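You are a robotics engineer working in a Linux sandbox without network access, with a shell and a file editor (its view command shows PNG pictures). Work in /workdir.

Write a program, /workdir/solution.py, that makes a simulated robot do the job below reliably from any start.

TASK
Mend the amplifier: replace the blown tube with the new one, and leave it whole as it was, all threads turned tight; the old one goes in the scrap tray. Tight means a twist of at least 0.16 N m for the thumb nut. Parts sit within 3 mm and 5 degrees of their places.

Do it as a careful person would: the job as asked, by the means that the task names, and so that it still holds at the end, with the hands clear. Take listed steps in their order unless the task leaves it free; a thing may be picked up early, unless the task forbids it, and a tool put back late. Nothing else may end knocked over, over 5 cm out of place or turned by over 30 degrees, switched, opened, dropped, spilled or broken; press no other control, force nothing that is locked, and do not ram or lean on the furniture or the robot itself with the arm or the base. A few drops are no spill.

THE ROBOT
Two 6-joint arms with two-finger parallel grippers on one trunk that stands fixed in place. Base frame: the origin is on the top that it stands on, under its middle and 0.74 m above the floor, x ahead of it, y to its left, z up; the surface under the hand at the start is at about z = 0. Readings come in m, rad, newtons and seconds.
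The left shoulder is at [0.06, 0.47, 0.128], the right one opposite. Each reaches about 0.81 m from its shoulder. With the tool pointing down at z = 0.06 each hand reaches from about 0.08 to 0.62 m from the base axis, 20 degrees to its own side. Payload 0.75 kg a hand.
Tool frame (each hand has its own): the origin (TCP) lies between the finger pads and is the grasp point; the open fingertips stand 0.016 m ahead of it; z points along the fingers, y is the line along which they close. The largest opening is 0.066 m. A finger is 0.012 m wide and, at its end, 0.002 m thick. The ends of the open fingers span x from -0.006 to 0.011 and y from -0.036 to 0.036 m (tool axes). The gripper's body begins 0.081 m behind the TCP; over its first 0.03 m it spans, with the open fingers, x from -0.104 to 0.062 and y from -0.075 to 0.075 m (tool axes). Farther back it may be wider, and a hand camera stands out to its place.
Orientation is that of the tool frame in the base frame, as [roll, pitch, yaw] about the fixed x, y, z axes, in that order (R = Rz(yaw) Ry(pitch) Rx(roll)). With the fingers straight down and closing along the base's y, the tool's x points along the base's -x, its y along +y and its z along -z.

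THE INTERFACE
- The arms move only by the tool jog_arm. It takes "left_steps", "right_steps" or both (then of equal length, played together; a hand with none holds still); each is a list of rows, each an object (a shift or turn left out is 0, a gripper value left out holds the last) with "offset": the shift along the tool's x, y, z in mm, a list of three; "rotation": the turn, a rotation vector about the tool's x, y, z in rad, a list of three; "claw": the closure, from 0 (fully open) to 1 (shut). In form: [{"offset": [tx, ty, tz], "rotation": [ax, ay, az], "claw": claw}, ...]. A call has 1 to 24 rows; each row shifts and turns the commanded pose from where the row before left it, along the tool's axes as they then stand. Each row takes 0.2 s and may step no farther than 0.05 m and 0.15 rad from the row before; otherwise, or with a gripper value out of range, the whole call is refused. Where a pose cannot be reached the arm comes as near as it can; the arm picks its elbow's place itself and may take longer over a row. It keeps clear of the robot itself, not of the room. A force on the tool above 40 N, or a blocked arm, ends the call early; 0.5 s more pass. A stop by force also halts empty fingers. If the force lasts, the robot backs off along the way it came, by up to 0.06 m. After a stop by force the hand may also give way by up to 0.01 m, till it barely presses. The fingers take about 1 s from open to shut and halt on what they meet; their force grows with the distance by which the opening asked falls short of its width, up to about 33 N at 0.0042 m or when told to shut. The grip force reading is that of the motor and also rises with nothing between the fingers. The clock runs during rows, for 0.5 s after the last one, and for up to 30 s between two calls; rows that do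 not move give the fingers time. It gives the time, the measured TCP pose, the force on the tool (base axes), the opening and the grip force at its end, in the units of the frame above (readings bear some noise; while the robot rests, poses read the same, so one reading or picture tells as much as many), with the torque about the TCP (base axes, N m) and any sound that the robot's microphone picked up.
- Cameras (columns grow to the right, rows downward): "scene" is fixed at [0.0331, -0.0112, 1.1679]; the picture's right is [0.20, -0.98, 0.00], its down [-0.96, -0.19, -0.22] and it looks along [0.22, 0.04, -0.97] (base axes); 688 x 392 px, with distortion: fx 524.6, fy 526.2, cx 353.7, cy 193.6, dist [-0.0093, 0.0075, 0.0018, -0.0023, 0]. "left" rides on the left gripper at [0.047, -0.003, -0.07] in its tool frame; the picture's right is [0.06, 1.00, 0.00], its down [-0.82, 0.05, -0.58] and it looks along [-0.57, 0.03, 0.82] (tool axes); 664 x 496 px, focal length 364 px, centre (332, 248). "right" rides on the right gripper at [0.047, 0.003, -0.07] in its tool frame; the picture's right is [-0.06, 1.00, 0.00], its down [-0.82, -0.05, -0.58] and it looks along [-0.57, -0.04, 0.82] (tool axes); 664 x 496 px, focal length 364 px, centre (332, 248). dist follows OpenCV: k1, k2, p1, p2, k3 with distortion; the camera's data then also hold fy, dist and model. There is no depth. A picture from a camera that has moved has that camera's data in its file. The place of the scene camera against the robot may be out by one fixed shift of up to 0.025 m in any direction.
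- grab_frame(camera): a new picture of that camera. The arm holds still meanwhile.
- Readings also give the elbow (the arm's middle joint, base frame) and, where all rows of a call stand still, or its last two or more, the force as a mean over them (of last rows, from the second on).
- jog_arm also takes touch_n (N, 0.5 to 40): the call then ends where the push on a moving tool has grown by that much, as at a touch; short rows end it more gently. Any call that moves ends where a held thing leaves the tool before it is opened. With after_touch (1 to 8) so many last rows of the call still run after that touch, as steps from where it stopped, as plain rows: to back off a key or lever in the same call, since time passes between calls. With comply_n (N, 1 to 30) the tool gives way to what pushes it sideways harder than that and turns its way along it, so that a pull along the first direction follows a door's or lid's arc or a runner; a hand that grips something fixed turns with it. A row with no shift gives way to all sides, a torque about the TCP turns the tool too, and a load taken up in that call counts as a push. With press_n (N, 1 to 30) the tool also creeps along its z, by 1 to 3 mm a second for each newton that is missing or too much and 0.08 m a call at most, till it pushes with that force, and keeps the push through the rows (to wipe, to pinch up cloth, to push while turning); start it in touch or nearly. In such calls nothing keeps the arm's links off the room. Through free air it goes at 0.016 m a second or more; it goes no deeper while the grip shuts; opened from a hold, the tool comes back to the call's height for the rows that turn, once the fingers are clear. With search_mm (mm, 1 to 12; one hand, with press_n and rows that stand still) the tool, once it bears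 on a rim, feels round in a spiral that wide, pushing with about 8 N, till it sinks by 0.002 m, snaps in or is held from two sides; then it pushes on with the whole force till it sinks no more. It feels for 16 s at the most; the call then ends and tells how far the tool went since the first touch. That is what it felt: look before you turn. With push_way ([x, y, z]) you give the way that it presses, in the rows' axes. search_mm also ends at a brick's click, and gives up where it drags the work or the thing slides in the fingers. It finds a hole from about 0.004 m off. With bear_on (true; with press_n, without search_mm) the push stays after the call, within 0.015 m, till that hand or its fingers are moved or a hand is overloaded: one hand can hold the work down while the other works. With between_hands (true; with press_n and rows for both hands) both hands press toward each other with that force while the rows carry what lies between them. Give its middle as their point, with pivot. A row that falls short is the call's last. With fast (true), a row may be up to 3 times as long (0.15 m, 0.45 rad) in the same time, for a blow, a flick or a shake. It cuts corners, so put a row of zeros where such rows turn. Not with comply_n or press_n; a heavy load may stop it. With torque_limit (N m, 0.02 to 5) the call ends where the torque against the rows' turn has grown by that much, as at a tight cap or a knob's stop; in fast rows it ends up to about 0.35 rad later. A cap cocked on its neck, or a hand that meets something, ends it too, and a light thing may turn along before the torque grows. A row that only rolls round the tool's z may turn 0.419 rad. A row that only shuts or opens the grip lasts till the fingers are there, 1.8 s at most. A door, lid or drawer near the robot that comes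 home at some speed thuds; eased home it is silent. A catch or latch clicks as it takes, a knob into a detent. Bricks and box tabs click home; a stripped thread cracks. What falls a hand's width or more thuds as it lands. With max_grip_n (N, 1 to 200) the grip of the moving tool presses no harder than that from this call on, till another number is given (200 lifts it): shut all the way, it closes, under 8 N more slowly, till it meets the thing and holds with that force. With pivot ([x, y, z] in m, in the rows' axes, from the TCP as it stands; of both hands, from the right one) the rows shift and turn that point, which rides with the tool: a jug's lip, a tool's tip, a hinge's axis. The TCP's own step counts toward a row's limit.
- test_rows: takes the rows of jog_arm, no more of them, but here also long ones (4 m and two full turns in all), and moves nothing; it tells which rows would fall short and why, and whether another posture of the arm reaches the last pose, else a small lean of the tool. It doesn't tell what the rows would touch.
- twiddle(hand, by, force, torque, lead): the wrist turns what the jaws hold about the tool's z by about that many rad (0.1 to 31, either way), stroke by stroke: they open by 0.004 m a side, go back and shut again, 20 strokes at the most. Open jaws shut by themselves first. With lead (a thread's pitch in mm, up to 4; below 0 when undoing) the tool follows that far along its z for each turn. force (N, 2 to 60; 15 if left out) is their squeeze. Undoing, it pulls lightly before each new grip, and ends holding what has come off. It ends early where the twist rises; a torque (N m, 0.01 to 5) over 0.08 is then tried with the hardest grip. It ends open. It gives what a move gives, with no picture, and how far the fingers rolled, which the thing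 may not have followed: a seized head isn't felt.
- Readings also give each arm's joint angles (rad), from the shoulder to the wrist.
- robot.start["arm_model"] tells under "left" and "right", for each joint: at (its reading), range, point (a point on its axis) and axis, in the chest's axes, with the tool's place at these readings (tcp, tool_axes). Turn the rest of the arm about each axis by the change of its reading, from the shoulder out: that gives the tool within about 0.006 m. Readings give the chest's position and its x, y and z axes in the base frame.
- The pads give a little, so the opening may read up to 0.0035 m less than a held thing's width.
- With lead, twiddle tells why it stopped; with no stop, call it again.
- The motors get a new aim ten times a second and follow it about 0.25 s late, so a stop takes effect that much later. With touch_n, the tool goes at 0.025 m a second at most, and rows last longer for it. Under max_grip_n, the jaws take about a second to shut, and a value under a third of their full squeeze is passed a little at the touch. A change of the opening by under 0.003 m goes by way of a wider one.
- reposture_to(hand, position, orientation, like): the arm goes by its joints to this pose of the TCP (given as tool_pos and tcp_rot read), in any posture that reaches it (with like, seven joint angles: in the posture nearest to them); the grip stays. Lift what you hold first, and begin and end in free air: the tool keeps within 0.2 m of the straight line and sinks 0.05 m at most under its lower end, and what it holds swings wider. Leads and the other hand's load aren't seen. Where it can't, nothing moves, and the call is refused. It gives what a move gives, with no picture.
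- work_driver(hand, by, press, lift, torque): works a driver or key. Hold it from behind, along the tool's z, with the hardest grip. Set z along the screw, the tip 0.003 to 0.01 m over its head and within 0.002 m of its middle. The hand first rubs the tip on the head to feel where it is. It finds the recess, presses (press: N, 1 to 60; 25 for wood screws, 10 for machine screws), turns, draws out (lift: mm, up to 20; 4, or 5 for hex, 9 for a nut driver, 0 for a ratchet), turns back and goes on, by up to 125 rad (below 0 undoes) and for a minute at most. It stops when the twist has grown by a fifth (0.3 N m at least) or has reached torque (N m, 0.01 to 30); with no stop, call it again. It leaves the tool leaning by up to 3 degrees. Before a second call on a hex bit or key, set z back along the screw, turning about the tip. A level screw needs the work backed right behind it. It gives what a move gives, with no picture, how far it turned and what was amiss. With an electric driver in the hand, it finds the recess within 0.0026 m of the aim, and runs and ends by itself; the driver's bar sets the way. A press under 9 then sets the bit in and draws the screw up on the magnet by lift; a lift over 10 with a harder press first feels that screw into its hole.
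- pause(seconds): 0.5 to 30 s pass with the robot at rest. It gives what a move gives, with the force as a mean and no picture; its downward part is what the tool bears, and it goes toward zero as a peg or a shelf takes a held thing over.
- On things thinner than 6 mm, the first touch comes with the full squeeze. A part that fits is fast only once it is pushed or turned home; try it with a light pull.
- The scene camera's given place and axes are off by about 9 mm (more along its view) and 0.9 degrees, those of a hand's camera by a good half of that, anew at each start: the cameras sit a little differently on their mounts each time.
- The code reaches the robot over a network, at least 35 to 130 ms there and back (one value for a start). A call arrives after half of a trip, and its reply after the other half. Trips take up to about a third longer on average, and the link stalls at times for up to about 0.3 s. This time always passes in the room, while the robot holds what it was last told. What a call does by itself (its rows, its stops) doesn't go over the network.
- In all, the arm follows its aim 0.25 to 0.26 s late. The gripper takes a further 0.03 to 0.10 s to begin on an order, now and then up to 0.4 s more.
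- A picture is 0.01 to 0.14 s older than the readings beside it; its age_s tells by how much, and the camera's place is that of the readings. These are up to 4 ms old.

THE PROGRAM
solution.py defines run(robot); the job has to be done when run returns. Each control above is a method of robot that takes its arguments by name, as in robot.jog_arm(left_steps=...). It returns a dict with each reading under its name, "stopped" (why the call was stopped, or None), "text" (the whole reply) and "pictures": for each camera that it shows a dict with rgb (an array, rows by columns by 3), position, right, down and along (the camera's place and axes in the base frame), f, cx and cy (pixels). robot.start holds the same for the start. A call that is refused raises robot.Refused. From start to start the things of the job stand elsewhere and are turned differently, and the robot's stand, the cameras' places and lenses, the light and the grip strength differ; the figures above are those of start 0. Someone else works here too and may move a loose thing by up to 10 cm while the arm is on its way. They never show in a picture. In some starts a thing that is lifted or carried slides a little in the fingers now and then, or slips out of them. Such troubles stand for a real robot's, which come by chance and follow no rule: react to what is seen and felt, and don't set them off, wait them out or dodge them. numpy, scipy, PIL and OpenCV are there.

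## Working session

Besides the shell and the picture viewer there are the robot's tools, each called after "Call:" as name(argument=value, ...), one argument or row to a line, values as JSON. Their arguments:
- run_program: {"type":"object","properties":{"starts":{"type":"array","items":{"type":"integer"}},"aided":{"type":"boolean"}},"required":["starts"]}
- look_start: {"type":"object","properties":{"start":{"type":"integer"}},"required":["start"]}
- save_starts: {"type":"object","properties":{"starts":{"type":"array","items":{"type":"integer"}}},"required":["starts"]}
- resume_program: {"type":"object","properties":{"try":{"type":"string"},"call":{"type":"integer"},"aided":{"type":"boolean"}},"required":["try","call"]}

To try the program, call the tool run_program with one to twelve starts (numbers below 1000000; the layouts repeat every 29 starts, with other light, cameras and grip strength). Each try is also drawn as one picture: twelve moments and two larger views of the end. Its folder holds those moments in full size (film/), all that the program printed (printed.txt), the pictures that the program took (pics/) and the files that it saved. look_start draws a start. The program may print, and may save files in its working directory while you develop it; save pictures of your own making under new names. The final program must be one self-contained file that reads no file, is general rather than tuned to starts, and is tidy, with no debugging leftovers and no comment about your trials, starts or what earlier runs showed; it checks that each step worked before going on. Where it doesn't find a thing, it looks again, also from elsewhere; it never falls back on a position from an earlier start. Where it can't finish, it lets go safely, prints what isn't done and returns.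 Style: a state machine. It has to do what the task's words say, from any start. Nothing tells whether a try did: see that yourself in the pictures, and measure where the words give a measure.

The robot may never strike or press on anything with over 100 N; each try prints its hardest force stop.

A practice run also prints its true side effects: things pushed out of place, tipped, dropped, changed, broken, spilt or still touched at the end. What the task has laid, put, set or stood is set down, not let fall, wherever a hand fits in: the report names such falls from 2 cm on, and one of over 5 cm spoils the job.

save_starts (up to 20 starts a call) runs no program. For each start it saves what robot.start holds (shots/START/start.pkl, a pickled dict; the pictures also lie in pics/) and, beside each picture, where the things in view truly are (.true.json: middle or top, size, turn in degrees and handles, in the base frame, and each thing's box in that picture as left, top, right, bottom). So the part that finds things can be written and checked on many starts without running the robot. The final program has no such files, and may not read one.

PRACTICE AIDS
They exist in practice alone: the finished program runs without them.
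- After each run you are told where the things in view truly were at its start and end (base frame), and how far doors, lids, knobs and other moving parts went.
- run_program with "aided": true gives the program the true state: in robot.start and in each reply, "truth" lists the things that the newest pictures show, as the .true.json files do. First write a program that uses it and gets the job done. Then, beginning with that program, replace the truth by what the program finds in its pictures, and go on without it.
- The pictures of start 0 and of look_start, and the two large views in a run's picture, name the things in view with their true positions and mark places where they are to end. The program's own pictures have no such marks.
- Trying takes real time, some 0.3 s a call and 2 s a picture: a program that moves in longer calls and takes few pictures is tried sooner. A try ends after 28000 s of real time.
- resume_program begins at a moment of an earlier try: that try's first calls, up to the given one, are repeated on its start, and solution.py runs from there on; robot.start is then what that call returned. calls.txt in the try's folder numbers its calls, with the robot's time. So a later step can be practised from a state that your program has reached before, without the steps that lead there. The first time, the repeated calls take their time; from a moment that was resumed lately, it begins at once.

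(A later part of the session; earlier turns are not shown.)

```bash
cd /workdir && cat src/80_job*
```

```text
# ---------------------------------------------------------------- the job

class Job:
    """The state machine.  Each state is a method that returns the next one."""

    MOST_VISITS, MOST_TROUBLES = 14, 25
    TIGHT_TWIST = 0.26      # N m; 0.16 is asked
    STRAY = 0.12            # how far a loose thing may have been moved

    def __init__(self, robot):
        self.robot, self.bench = robot, Bench(robot)
        self.pilot = Pilot(self.bench)
        self.state, self.thing, self.surveyed = self.survey, None, False
        self.visits, self.setbacks = collections.Counter(), collections.Counter()
        self.troubles = []

    def step(self):
        self.visits[self.task] += 1
        try:
            if self.state != self.choose and self.tries >= self.MOST_VISITS:
                self.troubles.append(f'the step {self.state.__name__} keeps failing')
                self.state = self.give_up
            self.state = self.state()
        except (Trouble, self.robot.Refused) as trouble:
            self.troubles.append(str(trouble))
            self.setbacks[self.task] += 1
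            self.state = self.recover if len(self.troubles) < self.MOST_TROUBLES else self.give_up

    @property
    def task(self):
        return self.state.__name__, self.thing

    @property
    def tries(self):
        """How often this state has run for this thing before."""
        return self.visits[self.task] - 1

    def select(self, plans, complaint):
        """The first plan, or a later one if this state has met trouble with this thing before."""
        chosen = list(itertools.islice(plans, 1 + 2 * (self.setbacks[self.task] % 4)))
        if not chosen:
            raise Trouble(complaint)
        return chosen[-1]

    # ---- what to do next

    def pending(self):
        """What is left to do, in order, as (thing, what it needs)."""
        bench = self.bench
        work = []
        if not bench.new.seated:
            work = [(thing, 'taking off') for thing in (*bench.nuts, bench.cage) if not thing.parked]
            # A fallen nut that no hand could get at waits till the cage is off.
            work.sort(key=lambda job: not job[0].seated and self.setbacks['pick', job[0]] > 0)
        if bench.tray.local is None or not bench.tray.holds(bench.old):
            work.append((bench.old, 'scrapping'))
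        for thing in (bench.new, bench.cage, *bench.nuts[::-1]):
            if thing.holder or not thing.done:
                work.append((thing, 'fitting'))
        return work

    def choose(self):
        bench = self.bench
        if not self.surveyed:
            return self.survey
        self.thing = next((thing for thing in bench.things if thing.local is None), None)
        if self.thing:
            return self.find
        work = self.pending()
        if not work:
            return self.finish
        self.thing, need = next((job for job in work if job[0].holder), work[0])
        thing = self.thing
        if thing.holder:
            if need == 'scrapping':
                return self.hand_over if next(self.tray_plans(), None) is None else self.scrap
            if need == 'fitting' and self.can_fit(thing.holder, inv(thing.local)):
                return {Nut: self.start_nut, Tube: self.plug_in, Cage: self.fit_cage}[type(thing)]
            return self.hand_over if thing is bench.new and not lengthwise(thing.local) else self.set_aside
        if not thing.sure:
            return self.find
        if thing in bench.nuts and thing.seated:
            if need == 'taking off':
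                return self.undo_nut if thing.turns > 0.55 else self.lift_nut
            return self.wind_nut if thing.turns < THREAD_TURNS - 0.55 else self.tighten_nut
        return self.pick

    def can_fit(self, arm, grasp):
        """Whether this arm, with this grasp, can put the thing in its place."""
        thing = self.thing
        seat = thing.seat_for(grasp)
        if arm is not thing.arm or seat is None:
            return False
        return arm.leeway(raised(self.bench.amplifier @ seat @ grasp, thing.ENTRY)) > -0.03

    # ---- looking

    def survey(self):
        """Find the amplifier, calibrate both arms on it and note the tray and the new tube."""
        bench, views = self.bench, []
        if not bench.overview(first=True).exact:
            for arm in bench.arms:
                arm.move(arm.leaned(hand_pose((0.22, arm.shoulder[1], 0.33), 0)))
            raise Trouble('the amplifier is not in sight')
        for arm, side in ((bench.right, -1), (bench.left, 1)):
            arm.see_fingers(arm.view_of(self.robot.grab_frame(camera=arm.side)['pictures'][arm.side]))
            for heading in (0, 1.6, 3.0):
                place = apply(bench.amplifier, (0.04, 0.03 + 0.07 * side, 0.27))
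                self.pilot.go(arm, hand_pose(place, -side * heading, -0.25))
                views.append(bench.look(arm))
            if sum(view.exact for view in views[-3:]) < 2:
                raise Trouble(f'the {arm.side} camera does not find the amplifier')
        self.pilot.stow(bench.left)
        views = [view for view in (*views, bench.overview()) if view.exact]
        for thing in (bench.tray, bench.new):
            bench.locate(thing, views, math.inf)
        self.surveyed = True
        return self.choose

    def sweep(self, thing):
        """Pictures that may show a thing: the scene camera's, then the hands' from place to place."""
        bench = self.bench
        for arm in bench.arms:
            self.pilot.stow(arm)
        last = bench.amplifier[:3, 3] if thing.local is None else thing.centre
        yield bench.overview()
        for point in sorted(table_grid((0, 0.5), (-0.4, 0.45), 0.16).reshape(-1, 3), key=lambda p: norm(p - last)):
            view = self.pilot.look_at(point + UP * (bench.floor(point) + 0.02), target=thing, distance=0.33)
            if view:
                yield view

    def inspect(self, thing):
        """Look at a thing from near by and from several sides, till its pose is sure."""
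        views, headings = [], []

        def dislike(heading):
            return sum(3 * ramp(abs(wrap(heading - used)), 2.0, 0) for used in headings)

        for _ in range(5):
            view = self.pilot.look_at(thing.centre, target=thing, distance=thing.SIGHT, dislike=dislike)
            if not view:
                break
            headings.append(bearing(view.pose[:3, 2]))
            if self.bench.locate(thing, views[-1:] + [view], 0.02 if views else self.STRAY):
                views.append(view)
            if len(headings) > len(views) + 1 or len(views) > 1 and (thing is not self.bench.new or thing.marked):
                break
        return len(views) > 1

    def find(self):
        thing = self.thing
        thing.sure = thing.local is not None and self.inspect(thing) or any(
            self.bench.locate(thing, [view], math.inf) and self.inspect(thing) for view in self.sweep(thing))
        if not thing.sure:
            raise Trouble(f'the {thing.name} is nowhere to be seen')
        return self.choose

    # ---- carrying

    def grasp_plans(self):
        """Arms and grasps that get at the thing; those that serve to fit it come first."""
        thing, arms, options = self.thing, self.bench.arms, []
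        for arm, (cost, grasp) in itertools.product(arms, thing.grasps(thing.pose)):
            turning = norm(turn_of(inv(arm.pose) @ thing.pose @ grasp))
            detour = (arm is thing.arm) == (thing is self.bench.new and crosswise(grasp))
            options.append((cost + 0.3 * turning + 10 * (not self.can_fit(arm, grasp)) + 2 * detour, arm, grasp))
        rooms = {arm: self.bench.clearance(arm, thing, thing.OPENING, beside=[]) for arm in arms}
        for _, arm, grasp in sorted(options, key=lambda option: option[0]):
            if self.pilot.allows(arm, thing.pose @ grasp, rooms[arm]):
                yield arm, grasp

    def pick(self):
        bench, thing = self.bench, self.thing
        if self.setbacks[self.task] and not thing.seated and not self.inspect(thing):
            return self.find
        arm, grasp = self.select(self.grasp_plans(), f'no hand can get at the {thing.name}')
        planned = thing.pose @ grasp
        top = apply(thing.pose, thing.points)[:, 2].max()
        arm.open(thing.OPENING)
        self.pilot.go(arm, raised(planned, top + 0.04 - planned[2, 3]))
        thing.sure = bench.locate(thing, [bench.look(arm)], self.STRAY * (not thing.seated))
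        change = pose_step(inv(planned) @ thing.pose @ grasp)
        if not thing.sure or norm(change[3:]) > 8 * MM or norm(change[:3]) > 12 * DEG:
            thing.sure &= norm(change[3:]) < 15 * MM
            return self.choose
        pose = thing.pose @ grasp
        arm.settle(arm.leaned(raised(pose, top + 0.02 - pose[2, 3])), 2 * MM, tries=2)
        arm.settle(pose, 1 * MM, tries=3)
        if norm(arm.miss(pose)) > 5 * MM:
            raise Trouble(f'the hand does not get down to the {thing.name}')
        arm.grip()
        if abs(arm.width - thing.WIDTH) > 4 * MM:
            thing.sure = False
            raise Trouble(f'the fingers did not get the {thing.name}')
        lift = 0.11 if thing is bench.cage and bench.floor(thing.centre) else 0.028
        thing.hand_to(arm)
        arm.lag.doubt(0.008)
        arm.move(arm.leaned(raised(pose, 0.018)), 4 * MM, free=False)
        arm.move(arm.leaned(raised(pose, lift)), 0.012)
        self.gauge()
        return self.choose

    def gauge(self, watcher=None):
        """Measure how the thing sits in the hand, if need be with the other hand's camera too."""
        views = [self.bench.look(arm) for arm in (self.thing.holder, watcher) if arm]
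        if not self.bench.gauge(self.thing, views):
            raise Trouble(f'the {self.thing.name} cannot be made out in the hand')

    def watch(self, point):
        """The free hand, its camera set on a point of the amplifier from the front left; or None."""
        amplifier = self.bench.amplifier
        view = self.pilot.look_at(apply(amplifier, point), target=self.thing,
                                  dislike=lambda heading: 2 * abs(wrap(heading - bearing(amplifier[:, 0]) + 0.8)))
        return view and self.bench.other(self.thing.holder)

    def hand_for(self, goal):
        """The hand's pose that holds the thing at a pose in the amplifier's frame."""
        return self.bench.amplifier @ goal @ inv(self.thing.local)

    def steady(self, goal, within, watcher=None):
        """Hold the thing at a pose in the amplifier's frame, correcting by sight."""
        thing, arm = self.thing, self.thing.holder
        for _ in range(4):
            arm.settle(self.hand_for(goal), 0.8 * within, thing.local[:3, 3])
            self.gauge(watcher)
            leaning = norm(turn_between(thing.pose[:3, 2], (self.bench.amplifier @ goal)[:3, 2]))
            if thing.offset(goal)[0] < within and leaning < 2 * DEG:
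                break

    def let_go(self, height):
        """Open, withdraw and see where the thing has come to rest."""
        thing, arm = self.thing, self.thing.holder
        arm.open(thing.OPENING)
        arm.rise(height, 0.012)
        thing.sure = self.bench.locate(thing, [self.bench.look(arm)])

    def spot_plans(self):
        """Free places, in the amplifier's frame, at which the thing's own arm can take it better later."""
        bench, thing, arm = self.bench, self.thing, self.thing.holder
        room, later = (bench.clearance(hand, thing, thing.OPENING, beside=[]) for hand in (arm, thing.arm))
        held = inv(thing.local)
        rest = thing.rest_for(held)
        if crosswise(held):
            grasps = [grasp for _, grasp in thing.grasps(rest) if thing.rest_for(grasp)[2, 2] > rest[2, 2] + 0.5]
        else:
            grasps = [grasp for cost, grasp in thing.grasps(np.eye(4)) if cost < 0.5 and self.can_fit(thing.arm, grasp)]

        def suits(pose):
            return self.pilot.allows(arm, raised(pose, 3 * MM) @ held, room) and (
                not grasps or any(self.pilot.allows(thing.arm, pose @ grasp, later) for grasp in grasps))

        for spot in bench.spots(thing):
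            poses = [spun(spot, yaw) @ rest for yaw in circle(1 if thing is bench.cage else 24)]
            poses.sort(key=lambda pose: norm(arm.inverse(pose @ held) - arm.joints))
            yield from (inv(bench.amplifier) @ pose for pose in itertools.islice(filter(suits, poses), 1))

    def set_aside(self):
        """Stand the held thing on a free spot."""
        thing, arm = self.thing, self.thing.holder
        self.bench.overview()
        spot = self.select(self.spot_plans(), f'there is no free place for the {thing.name}')
        self.pilot.go(arm, self.hand_for(raised(spot, 0.025)))
        self.steady(raised(spot, 7 * MM), 2.5 * MM)
        arm.lower(self.hand_for(raised(spot, 7 * MM)), 0.022)
        self.let_go(0.05)
        thing.parked = thing.sure and thing.upright
        if thing is self.bench.new:
            thing.sure &= thing.marked
        return self.choose

    # ---- tubes

    def meeting_plans(self):
        """Poses of the holding hand, high over the bench, and grasps by which the other can take the tube."""
        bench, tube, giver = self.bench, self.thing, self.thing.holder
        taker, room = bench.other(giver), bench.clearance(giver, tube, tube.OPENING, tube, beside=[])

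        def way_out(pose):
            return [backed(pose, distance) for distance in (0, 0.035, 0.07)]

        def reaches(arm, pose):
            return all(arm.leeway(step) > 0.15 for step in way_out(pose))

        options = []
        for x, y, z, way, lean, spin in itertools.product(
                (0.16, 0.22, 0.28), (-0.06, 0, 0.06), (0.2, 0.27), (-0.5, 0, 0.5), (0.55, 0.8, 1.05), circle(12)):
            axis = level(bearing(taker.shoulder - giver.shoulder) + way + math.pi / 2)
            pose = spun(frame(turn(axis * lean * (1 if crosswise(tube.local) else -1)), (x, y, z)), spin) @ inv(tube.local)
            if reaches(giver, pose):
                options.append((3 * z + pose[2, 2] + abs(way) / 2 + abs(lean - 0.8) + abs(x - 0.22) + abs(y), pose))
        options.sort(key=lambda option: option[0])
        for grasp in tube.second_grasps():
            poses = (pose for _, pose in options if reaches(taker, pose @ tube.local @ grasp)
                     and min(map(room, way_out(pose))) > Pilot.AMPLE)
            for pose in itertools.islice(poses, 0, 15, 5):
                near = bench.clearance(taker, tube, tube.OPENING, beside=giver.solids(pose))
                if min(map(near, way_out(pose @ tube.local @ grasp))) > 0.012:
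                    yield pose, grasp

    def hand_over(self):
        """Pass the tube to the other hand, which takes it by its other end."""
        bench, tube, giver = self.bench, self.thing, self.thing.holder
        taker = bench.other(giver)
        if not tube.marked:
            tube.local = spun(tube.local, bearing((inv(tube.local) @ giver.mount())[:3, 3]))
        pose, grasp = self.select(self.meeting_plans(), f'the hands cannot pass the {tube.name}')
        self.pilot.go(giver, pose)
        self.gauge()
        taker.open(tube.OPENING)
        self.pilot.travel(taker, backed(tube.pose @ grasp, 0.07))
        for distance in (0.048, 0):
            if not bench.gauge(tube, [bench.look(taker, at_other_hand=True)], sideways=4):
                raise Trouble(f'the {taker.side} camera does not find the {tube.name}')
            taker.settle(backed(tube.pose @ grasp, distance), 1.5 * MM, tries=2)
        taker.grip()
        leaving = giver if abs(taker.width - tube.WIDTH) < 4 * MM else taker
        tube.hand_to(bench.other(leaving))
        leaving.open(tube.OPENING)
        leaving.move(backed(leaving.pose, 0.06), 0.012)
        self.gauge()
        return self.choose

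    def tray_plans(self):
        """Poses, in the amplifier's frame, in which the held tube lies nearly flat in the tray."""
        bench, tube, arm = self.bench, self.thing, self.thing.holder
        room, held = bench.clearance(arm, tube, tube.OPENING, tube, beside=[]), inv(tube.local)
        options = []
        for heading, slope, spin in itertools.product(circle(24), range(0, 46, 3), (0, math.pi)):
            pose = spun(flat_pose(0, 0, heading) @ frame(turn([0, (slope - 90) * DEG, 0])), spin - heading_of(held))
            pose = shifted(pose, -apply(pose, tube.middle))
            pose = raised(pose, TRAY_FLOOR - apply(pose, tube.points)[:, 2].min())
            options += [(slope / 10 + abs(math.sin(heading)) + abs(ahead) / 30 + spin / 10,
                         bench.tray.pose @ shifted(pose, level(heading) * ahead * MM)) for ahead in (0, 10, 20, -10)]
        for _, pose in sorted(options, key=lambda option: option[0]):
            if self.pilot.allows(arm, pose @ held, room):
                yield inv(bench.amplifier) @ pose

    def scrap(self):
        """Lay the blown tube in the tray, while the other hand's camera watches."""
        bench, tube, arm = self.bench, self.thing, self.thing.holder
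        scene, complaint = bench.overview(), 'the hand cannot get into the scrap tray'
        for thing in (bench.tray, bench.new):
            bench.locate(thing, [scene], self.STRAY)
        place, planned = self.select(self.tray_plans(), complaint), bench.tray.centre
        self.pilot.go(arm, self.hand_for(raised(place, 0.06)))
        view = self.pilot.look_at(planned, target=bench.tray, distance=Tray.SIGHT) or bench.look(arm)
        if not bench.locate(bench.tray, [view], self.STRAY) and view.share(corners(bench.tray.obstacle())) > 0.5:
            bench.tray.local = None
            raise Trouble('the scrap tray is not in sight')
        if norm(bench.tray.centre - planned) > 0.015:
            return self.choose
        self.gauge()
        pose = self.hand_for(raised(self.select(self.tray_plans(), complaint), 7 * MM))
        arm.settle(pose, 3 * MM, tries=2)
        arm.lower(pose, 0.022)
        arm.open(arm.width + 8 * MM)
        arm.rise(0.09)
        self.pilot.stow(bench.other(arm))
        self.pilot.stow(arm)
        lying = turn_between(tube.pose[:3, 2], tube.pose[:3, 2] * [1, 1, 0])
        tube.pose = swung(tube.pose, lying, apply(tube.pose, UP * 0.012))
        tube.sure = bench.locate(tube, [bench.overview()], 0.05)
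        return self.choose

    def plug_in(self):
        """Press the new tube into its socket, red stripe to red mark.  The other hand watches later tries."""
        tube, arm = self.thing, self.thing.holder
        if not tube.near_seat(0.012, 0.05):
            self.pilot.go(arm, self.hand_for(raised(tube.seat, 0.045)))
            tube.marked = False
            self.gauge()
            if not self.can_fit(arm, inv(tube.local)):
                return self.choose
        over = raised(shifted(tube.seat, self.grope()), tube.ENTRY)
        watcher = self.watch((-0.02, 0, DECK + 0.04)) if self.tries > 1 else None
        self.steady(over, 0.8 * MM, watcher)
        arm.sounds = ''
        arm.lower(self.hand_for(over), tube.ENTRY + 0.008)
        if self.tries and not tube.near_seat(4 * MM, 8 * MM):
            arm.press(12, search_mm=3)
            self.gauge(watcher)
        for force in (12, 18):
            if tube.near_seat(4 * MM, 8 * MM) and 'snap' not in arm.sounds:
                arm.press(force)
        self.gauge(watcher)
        if tube.seated:
            self.let_go(0.045)
        else:
            arm.move(raised(arm.pose, 0.012), 4 * MM, free=False)
        return self.choose

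    # ---- cage

    def fit_cage(self):
        """Lower the cage over the tubes till the studs come through its flange."""
        cage, arm = self.thing, self.thing.holder
        if not cage.near_seat(0.012, 0.12):
            self.pilot.go(arm, self.hand_for(raised(cage.seat, 0.11)))
        watcher = self.watch((-0.02, 0.1, DECK + 0.02))
        if cage.offset(cage.seat)[1] > 0.06:
            self.steady(raised(cage.seat, 0.1), 3 * MM, watcher)
        over = raised(shifted(cage.seat, self.grope()), cage.ENTRY)
        self.steady(over, 1 * MM, watcher)
        arm.lower(self.hand_for(over), cage.ENTRY + 0.01)
        self.gauge(watcher)
        if cage.seated:
            self.let_go(0.05)
        else:
            arm.move(self.hand_for(over), 4 * MM, free=False)
        return self.choose

    def grope(self):
        """A small shift that differs from try to try."""
        return level(2.4 * self.tries) * 0.7 * MM * math.sqrt(max(self.tries - 1, 0))

    # ---- thumb nuts

    def straddle(self):
        """Put the open fingers round the nut on its stud, leaning away from the cage."""
        bench, nut, arm = self.bench, self.thing, self.thing.arm
        grasp = next((g for g in (nut.grasp(0, tilt) for tilt in range(15, 30)) if self.can_fit(arm, g)), None)
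        if grasp is None:
            raise Trouble(f'the {nut.name} is out of reach')

        def pose():
            return frame((bench.amplifier @ nut.seat)[:3, :3], nut.pose[:3, 3]) @ grasp

        if norm(arm.miss(pose())) > 0.015:
            arm.open(nut.OPENING)
            self.pilot.go(arm, raised(pose(), 0.03))
        nut.sure = bench.locate(nut, [bench.look(arm)])
        if not nut.seated:
            raise Trouble(f'the {nut.name} is not on its stud')
        seen = THREAD_TURNS - nut.offset(nut.seat)[1] / THREAD_PITCH
        nut.turns = max(np.clip(nut.turns, seen - 2, seen + 2), 0.1)
        arm.settle(pose(), 1 * MM, tries=3)
        return arm

    def undo_nut(self):
        """Turn the nut back by up to six half turns, but not off the end of its thread."""
        nut, arm = self.thing, self.straddle()
        back = math.pi / 2
        if nut.tight:
            nut.tight = False
            arm.stroke(math.pi / 4, -3 * math.pi / 4, HARD)
            nut.turns, back = nut.turns - 3 / 8, math.pi
        for _ in range(min(6, int(2 * nut.turns - 0.1))):
            arm.stroke(back, -math.pi, LIGHT)
            nut.turns, back = nut.turns - 0.5, math.pi
        arm.play([arm.opening(nut.OPENING)] + arm.roll_rows(back - math.pi / 2))
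        return self.choose

    def lift_nut(self):
        """A last quarter turn and a light pull: the nut comes along, or needs more."""
        nut, arm = self.thing, self.straddle()
        arm.stroke(math.pi / 2, -math.pi / 2, FIRM)
        arm.grip()
        start = arm.pose
        nut.hand_to(arm)
        for height in (4 * MM, 8 * MM, 12 * MM):
            arm.move(raised(start, height), 4 * MM, free=False)
            if arm.miss(raised(start, height))[2] > (4.5 * MM if arm.force[2] < -6 else 7 * MM):
                break
        if self.bench.gauge(nut, [self.bench.look(arm)]) and not nut.near_seat(8 * MM, 0.01):
            nut.turns = 0
            arm.rise(0.015)
        else:
            arm.move(start, 4 * MM, free=False)
            arm.open(nut.OPENING)
        return self.choose

    def start_nut(self):
        """Set the held nut on its stud and give it the first quarter turn."""
        nut, arm = self.thing, self.thing.holder
        seat = nut.seat_for(inv(nut.local))
        if not nut.near_seat(0.012, 0.04):
            self.pilot.go(arm, self.hand_for(raised(seat, 0.03)))
            self.gauge()
        over = raised(shifted(seat, self.grope()), nut.ENTRY)
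        self.steady(over, 0.9 * MM)
        arm.lower(self.hand_for(over), 0.02)
        self.gauge()
        if nut.near_seat(2.5 * MM, 7.8 * MM):
            nut.hand_to(None)
            nut.turns = 0.25
            arm.play([dict(claw=1.0)] + arm.roll_rows(math.pi / 2), max_grip_n=LIGHT)
            arm.open(nut.OPENING)
            arm.play(arm.roll_rows(-math.pi / 2))
        else:
            arm.move(self.hand_for(over), 4 * MM, free=False)
        return self.choose

    def wind_nut(self):
        """Turn the nut down by up to six half turns, to a little short of the flange."""
        nut, arm = self.thing, self.straddle()
        back = -math.pi / 2
        for _ in range(min(6, int(2 * (THREAD_TURNS - nut.turns) - 0.1))):
            arm.stroke(back, math.pi, LIGHT)
            nut.turns, back = nut.turns + 0.5, -math.pi
        arm.play([arm.opening(nut.OPENING)] + arm.roll_rows(back + math.pi / 2))
        return self.choose

    def tighten_nut(self):
        """Turn on in small steps with a hard grip till the twist is well over what is asked."""
        nut, arm = self.thing, self.straddle()
        arm.stroke(-math.pi / 2, 0, HARD)
        twists, turned = [0.0, 0.0], 0.0
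        while turned < math.pi and min(twists[-2:]) < self.TIGHT_TWIST:
            angle = 0.1 if twists[-1] < 0.1 else 0.03
            arm.play(arm.roll_rows(angle) + [{}] * 2)
            twists.append(arm.twist)
            turned += angle
        arm.open(nut.OPENING)
        arm.play(arm.roll_rows(math.pi / 2 - turned))
        arm.rise(0.03, 0.01)
        nut.sure = self.bench.locate(nut, [self.bench.look(arm)])
        nut.tight = sorted(twists)[-2] > 0.85 * self.TIGHT_TWIST and nut.near_seat(3 * MM, 2.5 * MM)
        return self.choose

    # ---- endings

    def withdraw(self, arm):
        """Lift a hand out of whatever it is in, letting go of all but a thing that it carries."""
        if not arm.held or arm.held.seated:
            arm.open(max(arm.width, min(arm.width + 0.012, 0.04)))
        if arm.pose[2, 3] < 0.22:
            arm.rise(0.04, 0.008)

    def recover(self):
        for arm in self.bench.arms:
            self.withdraw(arm)
        if self.surveyed:
            self.bench.calibration.set_amplifier(self.bench.amplifier, 2 * MM)
            self.bench.overview()
        return self.choose

    def finish(self):
        for arm in self.bench.arms:
            self.pilot.stow(arm)
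        print('The amplifier is mended and the blown tube is in the scrap tray.')

    def give_up(self):
        """Put down what is held, clear the hands and tell what is not done."""
        for arm in self.bench.arms:
            try:
                if arm.held:
                    arm.lower(arm.pose, arm.pose[2, 3])
                    arm.open(arm.held.OPENING)
                self.withdraw(arm)
                self.pilot.stow(arm)
            except (Trouble, self.robot.Refused) as trouble:
                print(f'The {arm.side} hand could not be cleared: {trouble}.')
        print(f'Stopped because {self.troubles[-1]}.')
        for thing, need in self.pending():
            print(f'Not done: {need} the {thing.name}.')


def run(robot):
    job = Job(robot)
    while job.state:
        job.step()
```

```bash
cd /workdir && cat src/50_things.py src/60_bench.py
```

```text
# ---------------------------------------------------------------- loose things

def tipped(angles, count):
    return [turn(level(way) * angle * DEG) for angle in angles for way in circle(count)]


def tilt_of(grasp):
    return math.atan2(-grasp[2, 0], -grasp[2, 2])


def heading_of(grasp):
    return wrap(bearing(grasp[:3, 1]) - math.pi / 2)


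def crosswise(grasp):
    return grasp[2, 2] > -0.5


def lengthwise(grasp):
    return grasp[2, 2] < -math.cos(10 * DEG)


class Thing:
    """A loose thing.  Its pose is kept in the frame of the hand that holds it, else of the amplifier."""

    COLOUR, LEAST_SCORE, SIGHT, REACH = 'grey', 0.5, 0.19, 0.53
    RESTS = [np.eye(3)]     # the turns in which it is sought
    TILTS = (0,)            # degrees at which it rests on a flat surface

    def __init__(self, name, solids, arm, seat=None, seated=True):
        self.name, self.solids, self.arm, self.seat = name, solids, arm, seat
        self.points = filling(solids)
        self.middle = (self.points.min(0) + self.points.max(0)) / 2
        self.local, self.sure = (seat, True) if seated else (None, False)
        self.holder, self.parked = None, False

    @property
    def parent(self):
        return self.holder.pose if self.holder else self.arm.calibration.amplifier

    @property
    def pose(self):
        return self.parent @ self.local

    @pose.setter
    def pose(self, pose):
        self.local = inv(self.parent) @ pose

    @property
    def centre(self):
        return apply(self.pose, self.middle)

    @property
    def upright(self):
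        return self.pose[2, 2] > math.cos(10 * DEG)

    def hand_to(self, arm):
        pose = self.pose
        if self.holder:
            self.holder.held = None
        self.holder, self.pose = arm, pose
        if arm:
            arm.held, self.local = self, self.centred()

    def centred(self):
        """Its pose in the hand, with its axis midway between the fingers."""
        axis, foot = self.local[:3, 2:].T
        return frame(turn(turn_between(axis, axis * [1, 0, 1])) @ self.local[:3, :3], foot * [1, 0, 1])

    def offset(self, goal):
        """How far the foot is beside, and how far above, a pose in the amplifier's frame."""
        foot = self.points[self.points[:, 2] < 1 * MM]
        gaps = apply(self.pose, foot) - apply(self.arm.calibration.amplifier @ goal, foot)
        return norm(gaps.mean(0)[:2]), gaps[:, 2].max()

    def near_seat(self, beside, above):
        return self.sure and self.upright and all(np.less(self.offset(self.seat), (beside, above)))

    def obstacle(self):
        return placed(self.solids, self.pose)

    def seat_for(self, grasp):
        """Its place in the amplifier if it can be fitted with this grasp, else None."""
        return self.seat

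    def rest_for(self, grasp):
        """How it is put down with this grasp: upright if the hand can tilt so far, else by quarter turns."""
        tilt = tilt_of(grasp)
        left = tilt - np.sign(tilt) * math.pi / 2 * ((abs(tilt) + 30 * DEG) // (math.pi / 2))
        rotation = turn(level(heading_of(grasp) + math.pi / 2) * (tilt - np.clip(left, -43 * DEG, 52 * DEG)))
        return frame(rotation, -UP * (self.points @ rotation[2]).min())

    def settled(self, pose):
        """The pose with the tilt of a flat rest, and on the table if near it; None if it leans on something."""
        lean = turn_between(UP, pose[:3, 2])
        change = min((tilt * DEG - math.acos(np.clip(pose[2, 2], -1, 1)) for tilt in self.TILTS), key=abs)
        pose = swung(pose, unit(lean) * change, apply(pose, self.middle))
        gap = apply(pose, self.points)[:, 2].min()
        return raised(pose, -gap * (gap < 8 * MM)) if abs(change) < 10 * DEG else None

    def twins(self, pose):
        """Poses that are easily mistaken for this one."""
        return []

    def resembles(self, view, pose):
        """Whether the colours inside the outline suit."""
        return True

    def study(self, views, moved):
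        """Read from the pictures what its outline does not tell."""

    @staticmethod
    def headings(pose, count):
        """Headings, in a round thing's frame, at which the fingers close level."""
        steepest = bearing(pose[2]) if abs(pose[2, 2]) < math.cos(5 * DEG) else 0.0
        return [h for h in steepest + circle(count) if abs(pose[2, :3] @ level(h + math.pi / 2)) < 0.1]


class Nut(Thing):
    COLOUR, LEAST_SCORE, WIDTH, OPENING, ROOM, ENTRY = 'brass', 0.55, 23 * MM, 34 * MM, 7 * MM, 16 * MM
    RESTS, TILTS = [np.eye(3)] + tipped((47, 90), 12) + tipped((180,), 1), (0, 47, 90, 180)
    HOLDS = (15, 22, 0, -20, 35, 48, -42, 70, -70, 90, -90, 115, -115, 138, -132, 160, -160, 180)
    REACH = 0.57
    turns, tight = THREAD_TURNS, True

    @property
    def seated(self):
        return self.near_seat(3.5 * MM, 9 * MM)

    @property
    def done(self):
        return self.tight

    @staticmethod
    def grasp(heading, tilt):
        """Near upright the nut lies on the wrist's axis, to be turned; else in the middle of the pads."""
        return hand_pose((0, 0, 11.5 * MM), heading, tilt * DEG) @ frame(None, (-4.5 * MM * (abs(tilt) > 30), 0, -11 * MM))

    def grasps(self, pose):
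        """Grasps across the head, each raised till the fingertips clear what the nut lies on."""
        tips, floor, found = corners(finger_solids(self.OPENING)), apply(pose, self.points)[:, 2].min(), []
        for heading, tilt in itertools.product(self.headings(pose, 24), self.HOLDS):
            grasp = self.grasp(heading, tilt)
            lift = max(floor + 3 * MM - apply(pose @ grasp, tips)[:, 2].min(), 0)
            found.append((abs(tilt - 15) / 20, shifted(grasp, pose[2, :3] * lift)))
        return found

    def seat_for(self, grasp):
        return spun(self.seat, -heading_of(grasp)) if 6 * DEG < tilt_of(grasp) < 30 * DEG else None


class Tube(Thing):
    LEAST_SCORE, WIDTH, OPENING, ROOM, ENTRY = 0.48, 29.5 * MM, 46 * MM, 35 * MM, 16 * MM
    RESTS, TILTS = [np.eye(3)] + tipped((30,), 12) + tipped((92,), 24), (0, 92)
    WHITENESS = (0, 0.28)   # of the dome
    marked = True           # whether the stripe's side is known

    @property
    def seated(self):
        return self.near_seat(4 * MM, 5 * MM)

    @property
    def done(self):
        return self.seated and self.marked and abs(split(self.local)[1]) < 3.5 * DEG

    @staticmethod
    def by_glass(heading, tilt=0):
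        return hand_pose((0, 0, 60 * MM), heading, tilt * DEG) @ frame(None, (-2 * MM, 0, -6 * MM))

    @staticmethod
    def by_base(heading, tilt):
        return hand_pose((0, 0, 21 * MM), heading, tilt * DEG) @ frame(None, (-4 * MM, 0, -5 * MM))

    def grasps(self, pose):
        """The best grasp is along the glass, with the camera on the stripe's side."""
        found = []
        for heading in self.headings(pose, 24):
            found.append((1.5 * abs(wrap(heading)), self.by_glass(heading)))
            for sign in (1, -1):
                found += [(6 + abs(tilt - 90) / 30, self.by_base(heading, sign * tilt)) for tilt in (90, 80, 105, 120)]
                found += [(9 + tilt / 40, self.by_glass(heading, sign * tilt)) for tilt in (18, 30, 45)]
        return found

    def second_grasps(self):
        """Grasps on the end that the holding hand leaves free, the best first."""
        if crosswise(inv(self.local)):
            return [self.by_glass(heading) for heading in sorted(circle(18), key=abs)]
        return [self.by_base(heading, tilt) for heading in sorted(circle(8), key=abs) for tilt in (-90, 90)]

    def seat_for(self, grasp):
        suits = self.marked and lengthwise(grasp) and abs(heading_of(grasp)) < 50 * DEG
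        return self.seat if suits else None

    def twins(self, pose):
        return [swung(pose, UP * math.pi, apply(pose, self.middle))] if abs(pose[2, 2]) < 0.2 else []

    def resembles(self, view, pose):
        dome = view.cover([self.solids[-1].moved(pose)], 0) > view.hidden
        return dome.sum() < 50 or self.WHITENESS[0] <= view.maps['white'][dome].mean() <= self.WHITENESS[1]

    def study(self, views, moved):
        """Turn the pose about its axis so that the red stripe is where the pictures show it."""
        self.marked &= not moved
        angles = circle(180)
        normals = -np.array([level(a) for a in angles])
        points = normals[:, None] * 15.8 * MM + UP * np.array([18, 21, 24])[:, None] * MM
        for view in views:
            eye = apply(inv(self.pose), view.pose[:3, 3])
            pixels = view.project(apply(self.pose, points))
            sight = eye - points[:, 1]
            facing = ((unit(sight[:, :2]) * normals[:, :2]).sum(1) > 0.3) & ((unit(sight) * normals).sum(1) > 0.08)
            r, g, _ = np.moveaxis(sample(view.image, pixels).mean(1) + 10, 1, 0)
            red = np.log(r / g)
            ridge = (red - np.maximum(np.roll(red, 7), np.roll(red, -7))) * (facing & view.shows(pixels).all(1))
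            if ridge.max() > 0.18 and norm(eye) < 0.35:
                weights = (ridge - ridge.max() / 2).clip(0) * (abs(wrap(angles - angles[ridge.argmax()])) < 0.2)
                self.pose, self.marked = spun(self.pose, bearing(-weights @ normals)), True


class BlownTube(Tube):
    WHITENESS = (0.18, 1)


class Cage(Thing):
    COLOUR, WIDTH, OPENING, ROOM, ENTRY = 'dark', 6.3 * MM, 36 * MM, 45 * MM, 16 * MM
    RESTS, SIGHT = [turn(UP * yaw / 2) for yaw in circle(18)], 0.3

    @property
    def seated(self):
        return self.near_seat(3.5 * MM, 3.5 * MM)

    done = seated

    def offset(self, goal):
        holes = np.array([(0, STUD_Y, 0), (0, -STUD_Y, 0)])
        gaps = apply(self.pose, holes) - apply(self.arm.calibration.amplifier @ goal, holes)
        return norm(gaps[:, :2], axis=1).max(), gaps[:, 2].max()

    def grasps(self, pose):
        return [(0, hand_pose((0, 0, 124 * MM), math.pi / 2))]


class Tray(Thing):
    COLOUR = 'yellow'
    RESTS, SIGHT = Cage.RESTS, 0.26

    def obstacle(self):
        return placed(TRAY_WALLS, self.pose)

    def study(self, views, moved):
        self.pose = flat_pose(*self.pose[:2, 3], bearing(self.pose[:, 0]))

    def holds(self, thing):
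        return thing.sure and not thing.holder and all(abs(apply(inv(self.pose), thing.centre)) < (0.055, 0.035, 0.052))


# ---------------------------------------------------------------- the bench

class TableMap:
    """Where the table was seen bare, and where the leaflets stand."""

    PITCH = 2.5 * MM

    def __init__(self):
        self.grid = table_grid((-0.15, 0.7), (-0.7, 0.7), self.PITCH)
        self.bare, self.ever_bare, self.paper = np.zeros((3, *self.grid.shape[:2]), bool)

    def cells(self, points):
        return (points[..., :2] - self.grid[0, 0, :2]) / self.PITCH

    def read(self, layer, points):
        row, column = np.moveaxis(self.cells(points).round().clip(0, np.subtract(layer.shape, 1)).astype(int), -1, 0)
        return layer[row, column]

    def cover(self, solids, eye=100 * UP, margin=0):
        """The cells that these solids hide from an eye."""
        mask = np.zeros(self.bare.shape, np.uint8)
        for solid in solids:
            shadow = eye + (solid.points - eye) * eye[2] / np.maximum(eye[2] - solid.points[:, 2:], 0.02)
            paint_hull(mask, self.cells(shadow)[:, ::-1], margin + round(solid.radius / self.PITCH))
        return mask > 0

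    def room(self, free):
        """Each cell's distance from the nearest one that is not free."""
        return cv2.distanceTransform(free.astype(np.uint8), cv2.DIST_L2, 5) * self.PITCH

    def note(self, view, solids):
        eye, pixels = view.pose[:3, 3], view.project(self.grid)
        seen = view.shows(pixels) & (norm(self.grid - eye, axis=-1) < 3 * eye[2])
        green = seen & (sample(view.maps['green'], pixels) > 0.5)
        seen &= ~self.cover(solids, eye, 3)
        self.bare = green | self.bare & ~seen
        self.ever_bare |= green
        self.paper |= seen & (sample(view.maps['white'], pixels) > 0.5)

    def leaflet_room(self):
        """Each cell's distance from the leaflets and from the unknown at the map's rim."""
        paper = cv2.GaussianBlur((self.paper & ~self.ever_bare).astype(np.float32), (0, 0), 0.02 / self.PITCH) > 0.4
        _, patch, stats, _ = cv2.connectedComponentsWithStats(paper.astype(np.uint8))
        paper &= stats[patch, 4] > (0.08 / self.PITCH) ** 2
        return self.room(~paper & (abs(self.grid).max(2) < 0.64))


@functools.lru_cache
def hand_points(millimetres):
    return filling(finger_solids(millimetres * MM, whole=True), 0.01), filling(GRIPPER, 0.022)


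class Bench:
    """What is known of the things on the table, and the looks that keep it true."""

    def __init__(self, robot):
        self.robot, self.calibration, self.table = robot, Calibration(), TableMap()
        self.arms = self.left, self.right = [Arm(robot, side, self.calibration) for side in ('left', 'right')]
        self.nuts = [Nut(f'{arm.side} thumb nut', NUT, arm, NUT_SEATS[arm.side]) for arm in self.arms]
        self.cage = Cage('cage', CAGE, self.right, CAGE_SEAT)
        self.old = BlownTube('blown tube', TUBE, self.right, TUBE_SEAT)
        self.new = Tube('new tube', TUBE, self.right, TUBE_SEAT, seated=False)
        self.tray = Tray('scrap tray', TRAY, self.left, seated=False)
        self.things = [*self.nuts, self.cage, self.old, self.new, self.tray]

    @property
    def amplifier(self):
        return self.calibration.amplifier

    def other(self, arm):
        return self.left if arm is self.right else self.right

    # ---- solids

    def fitted(self):
        """The loose things that now count as parts of the amplifier."""
        return [thing for thing in (*self.nuts, self.cage)
                if thing.seated and not thing.holder and (thing is self.cage or thing.tight)]

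    def landmarks(self, without=None):
        """The amplifier as it now is, in its own frame."""
        parts = [solid for thing in self.fitted() if thing is not without for solid in placed(thing.solids, thing.local)]
        studs = [solid for nut in self.nuts if not nut.seated for solid in placed(STUD, nut.seat)]
        return CHASSIS + ([] if self.cage.near_seat(0.02, 0.03) else UNDER_CAGE) + studs + parts

    def loose(self, without=None):
        left_out = [without, *self.fitted()]
        if self.cage.near_seat(0.02, 0.03):
            left_out += [tube for tube in (self.old, self.new) if tube.seated]
        return [solid for thing in self.things if thing not in left_out and thing.local is not None
                for solid in thing.obstacle()]

    def solids(self, without=None):
        return placed(self.landmarks(without), self.amplifier) + TRUNK + self.loose(without)

    def floor(self, point):
        return DECK * (CHASSIS[0].distance(apply(inv(self.amplifier), point * [1, 1, 0] + UP * DECK / 2)) < 0)

    # ---- looks

    def align(self, view, camera):
        """Correct the calibration by the amplifier's outline; camera(x) is the camera's pose."""
        others = placed(TRUNK + self.loose(), inv(self.amplifier))
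        view.exact = self.calibration.update(
            view, self.landmarks(), lambda x: inv(flat_pose(*x[:3])) @ camera(x), 0.5, others=others)
        view.pose = camera(self.calibration.x)

    def look(self, arm, at_other_hand=False):
        view = arm.view_of(self.robot.grab_frame(camera=arm.side)['pictures'][arm.side])
        view.hidden = view.cover(placed(finger_solids(arm.width, whole=True), arm.pose)
                                 + ([] if at_other_hand else self.other(arm).solids()), 4)
        self.align(view, lambda x: arm.forward(arm.joints + arm.offsets(x)) @ arm.mount(x))
        self.table.note(view, self.solids() + self.other(arm).solids())
        return view

    def overview(self, first=False):
        """A picture of the scene camera.  The amplifier is sought anew if it is not where it was."""
        view = View(self.robot.grab_frame(camera='scene')['pictures']['scene'])
        stated, arms = view.pose, self.left.solids() + self.right.solids()

        def camera(x):
            return stated @ step_pose(x[self.calibration.index['scene']])

        view.pose = camera(self.calibration.x)
        view.hidden, view.exact = view.cover(arms, 5), False
        if first:
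            self.calibration.update(view, TRUNK, camera, 0.55)
            view.pose = camera(self.calibration.x)
        else:
            self.align(view, camera)
        fit = None if view.exact else find_amplifier(view, self.landmarks())
        if fit:
            apart = [(thing, thing.pose) for thing in self.things
                     if thing.local is not None and not thing.holder and not self.floor(thing.centre)]
            self.calibration.set_amplifier(fit.pose, 0.012)
            self.align(view, camera)
            for thing, pose in apart:
                thing.pose = pose
        if view.exact and not first:
            self.table.note(view, self.solids() + arms)
        return view

    def guesses(self, thing, views, others, within):
        """Poses in which the thing would explain patches of its colour, the likeliest first."""
        warm = ('brass', 'yellow')
        alike = [s for s in others if s.colour != 'red' and (s.colour in warm) == (thing.COLOUR in warm)]
        size = norm(thing.points - thing.middle, axis=1).max()
        shifts = table_grid((-0.5, 0.51), (-0.5, 0.51), 1 / 16).reshape(-1, 3) * size
        found = []
        for view in views:
            mask = (view.maps[thing.COLOUR] > 0.5) & (view.hidden + view.cover(alike, 2) == 0)
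            mask = cv2.morphologyEx(mask.astype(np.uint8), cv2.MORPH_OPEN, np.ones((3, 3)))
            for (area, pixel), floor in itertools.product(blobs(mask, 12)[:30], (0, DECK)):
                at = view.on_plane(pixel, floor + thing.middle[2])
                share = area * (norm(at - view.pose[:3, 3]) / size / view.focal) ** 2
                strayed = thing.local is not None and norm((at - thing.centre)[:2]) > within + size / 2
                if strayed or not (0.15 < share < 4 and -0.15 < at[0] < 0.56 and abs(at[1]) < 0.56):
                    continue
                near = [s for s in others if s.distance(at) < size + 0.1]
                for rest in thing.RESTS:
                    height = floor + (rest @ thing.middle)[2] - (thing.points @ rest[2]).min()
                    centre = view.on_plane(pixel, height)
                    borne = self.floor(centre + shifts) == floor
                    if borne.any():
                        pose = frame(rest, centre - rest @ thing.middle)
                        merit = merits(views, thing.solids, pose, shifts[borne], near)
                        found.append((merit.max() + 0.05 * (rest[2, 2] > 0.99), shifted(pose, shifts[borne][merit.argmax()])))
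        return [pose for merit, pose in sorted(found, key=lambda guess: -guess[0])[:6] if merit > 0.2]

    def stands_out(self, thing, pose, view, others):
        """Whether most of the thing is in the picture, with the table or known things round it."""
        solids, scale = placed(thing.solids, pose), view.focal / norm(pose[:3, 3] - view.pose[:3, 3])
        ring = view.cover(solids, int(3 + 0.012 * scale)) > view.cover(solids, int(1 + 4 * MM * scale)) + view.hidden
        return (view.share(apply(pose, thing.points)) > 0.5 and ring.any()
                and np.maximum(view.maps['green'], view.cover(others, 1))[ring].mean() > 0.6)

    def locate(self, thing, views, within=0.0):
        """Find a thing at rest where it was, or within this distance of there."""
        others, found = self.solids(thing), []

        def weigh(guess, moved, askew=False):
            flat, shown = thing.settled(guess), views
            start, turns = (guess, (6 + 8 * askew,) * 3) if askew or flat is None else (flat, (1, 1, 6))
            if len(views) > 3:
                shown = sorted(views, key=lambda view: view.merits(thing.solids, start, np.zeros((1, 3)), others))[-3:]
            fit = fit_thing(shown, thing.solids, start, turns, (4, 4, 2), others)
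            if (fit.score < thing.LEAST_SCORE or fit.merit < 0.2 + 0.1 * moved or fit.count < 12
                    or not thing.resembles(shown[-1], fit.pose)):
                return
            if not moved or (min(s.distance(apply(fit.pose, thing.middle)) for s in others) > -4 * MM
                             and any(self.stands_out(thing, fit.pose, view, others) for view in shown)):
                favour = -0.12 if askew else 0.1 * (start[2, 2] > 0.99)
                found.append((fit.score + fit.merit + favour - 0.12 * moved, fit, moved))
                found.sort(key=lambda entry: -entry[0])

        if thing.local is not None:
            weigh(thing.pose, False)
            for twin in thing.twins(thing.pose):
                weigh(twin, True)
        if within and not any(fit.score > 0.8 for _, fit, _ in found):
            for guess in self.guesses(thing, views, others, within):
                weigh(guess, True)
        if within and found and found[0][1].score < 0.75:
            weigh(found[0][1].pose, found[0][2], askew=True)
        if found:
            _, fit, moved = found[0]
            thing.pose = fit.pose
            thing.study(views, moved)
        return bool(found)

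    def gauge(self, thing, views, sideways=0.7):
        """Measure how a held thing sits in the fingers, between which it may have slid or turned."""
        hand, others, found = thing.holder.pose, self.solids(thing), []
        for swing, wide in ((0, 1), (0, 2.5), (14, 2), (-14, 2), (28, 2), (-28, 2)):
            pads = np.array([3, 0, 8]) * MM
            guess = hand @ swung(thing.centred(), (0, swing * DEG, 0), pads) if wide > 1 else thing.pose
            fit = fit_thing(views, thing.solids, guess, (1 + wide, 3.5 * wide, 1 + wide),
                            (sideways + 2 * wide, sideways, sideways + 2 * wide), others, hand, tries=round(3 * wide))
            found.append((fit.score + fit.merit - 0.05 * wide - 0.002 * abs(swing), fit))
            if fit.score > 0.8:
                break
        fit = max(found, key=lambda entry: entry[0])[1]
        if fit.score < thing.LEAST_SCORE or fit.count < 12:
            return False
        thing.pose = fit.pose
        thing.study(views, moved=False)
        return True

    # ---- room

    def clearance(self, arm, without=None, width=None, load=None, beside=None):
        """A function that tells, for a pose of the hand, how far the arm stays from all else.

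        beside are solids that stand in for the other arm.
        """
        solids = self.solids(without) + (self.other(arm).solids() if beside is None else beside)
        fingers, body = hand_points(round((width or arm.width) / MM))
        tips = np.vstack([fingers, apply(load.local, load.points)]) if load else fingers
        allowance = np.r_[np.full(len(tips), 6 * MM), np.zeros(len(body)), np.full(6, -0.04)]
        allowance[:len(fingers)] *= ramp(fingers[:, 2], -0.04, 0)
        clutter = np.r_[np.zeros(len(tips)), np.full(len(body) + 6, 0.024)]
        hand, table, leaflets = np.vstack([fingers, body]), self.table, self.table.leaflet_room()

        def room(pose):
            points = np.vstack([apply(pose, tips), apply(pose, body), np.linspace(*arm.links(arm.inverse(pose))[1:], 6)])
            least = np.minimum(points[:, 2] - clutter * ~table.read(table.ever_bare, points),
                               np.maximum(table.read(leaflets, points), points[:, 2] - 0.27))
            for solid in solids:
                near = ((points - solid.middle) ** 2).sum(1) < (solid.size + 0.07) ** 2
                least[near] = np.minimum(least[near], solid.distance(points[near]))
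            return min((least + allowance).min(), arm.own_room(pose, hand))
        return room

    def spots(self, thing):
        """Poses in which a held thing can stand free on the table or the deck, the handiest first."""
        table, (body, *rest) = self.table, self.solids(thing)
        deck = table.room(table.cover([body])) > 4 * MM
        taken = table.cover(rest) | table.cover(self.loose(thing), margin=8)
        room = table.room((table.bare & ~table.cover([body], margin=1) | deck) & ~taken)
        stride, yaws = (6, circle(12)) if thing is self.cage else (2, [0.0])
        cells = table.grid[::stride, ::stride][room[::stride, ::stride] > 0.015]
        cells[:, 2] = self.floor(cells)
        reaches = [norm(cells[:, :2] - arm.shoulder[:2], axis=1) for arm in (thing.arm, thing.holder)]
        effort = (norm(cells - thing.pose[:3, 3], axis=1) + 0.5 * reaches[0] * (thing is self.cage)
                  + 3 * sum(abs(reach - reach.clip(0.24, thing.REACH)) for reach in reaches)
                  + 0.4 * ramp(norm(cells, axis=1), 0.15, 0.09))
        costs = []
        for yaw in yaws:
            least = table.read(room, cells[:, None] + apply(flat_pose(0, 0, yaw), thing.points)).min(1)
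            costs.append(np.where(least > 7 * MM, effort + 0.05 * abs(yaw) - 0.25 * ramp(least, 0, thing.ROOM), np.inf))
        costs = np.array(costs)
        for apart in np.linspace(0.012, 0.06, 50):
            if not np.isfinite(costs).any():
                return
            k, i = np.unravel_index(costs.argmin(), costs.shape)
            yield flat_pose(*cells[i, :2], yaws[k], cells[i, 2])
            costs[k, norm(cells - cells[i], axis=1) < apart] = np.inf
```

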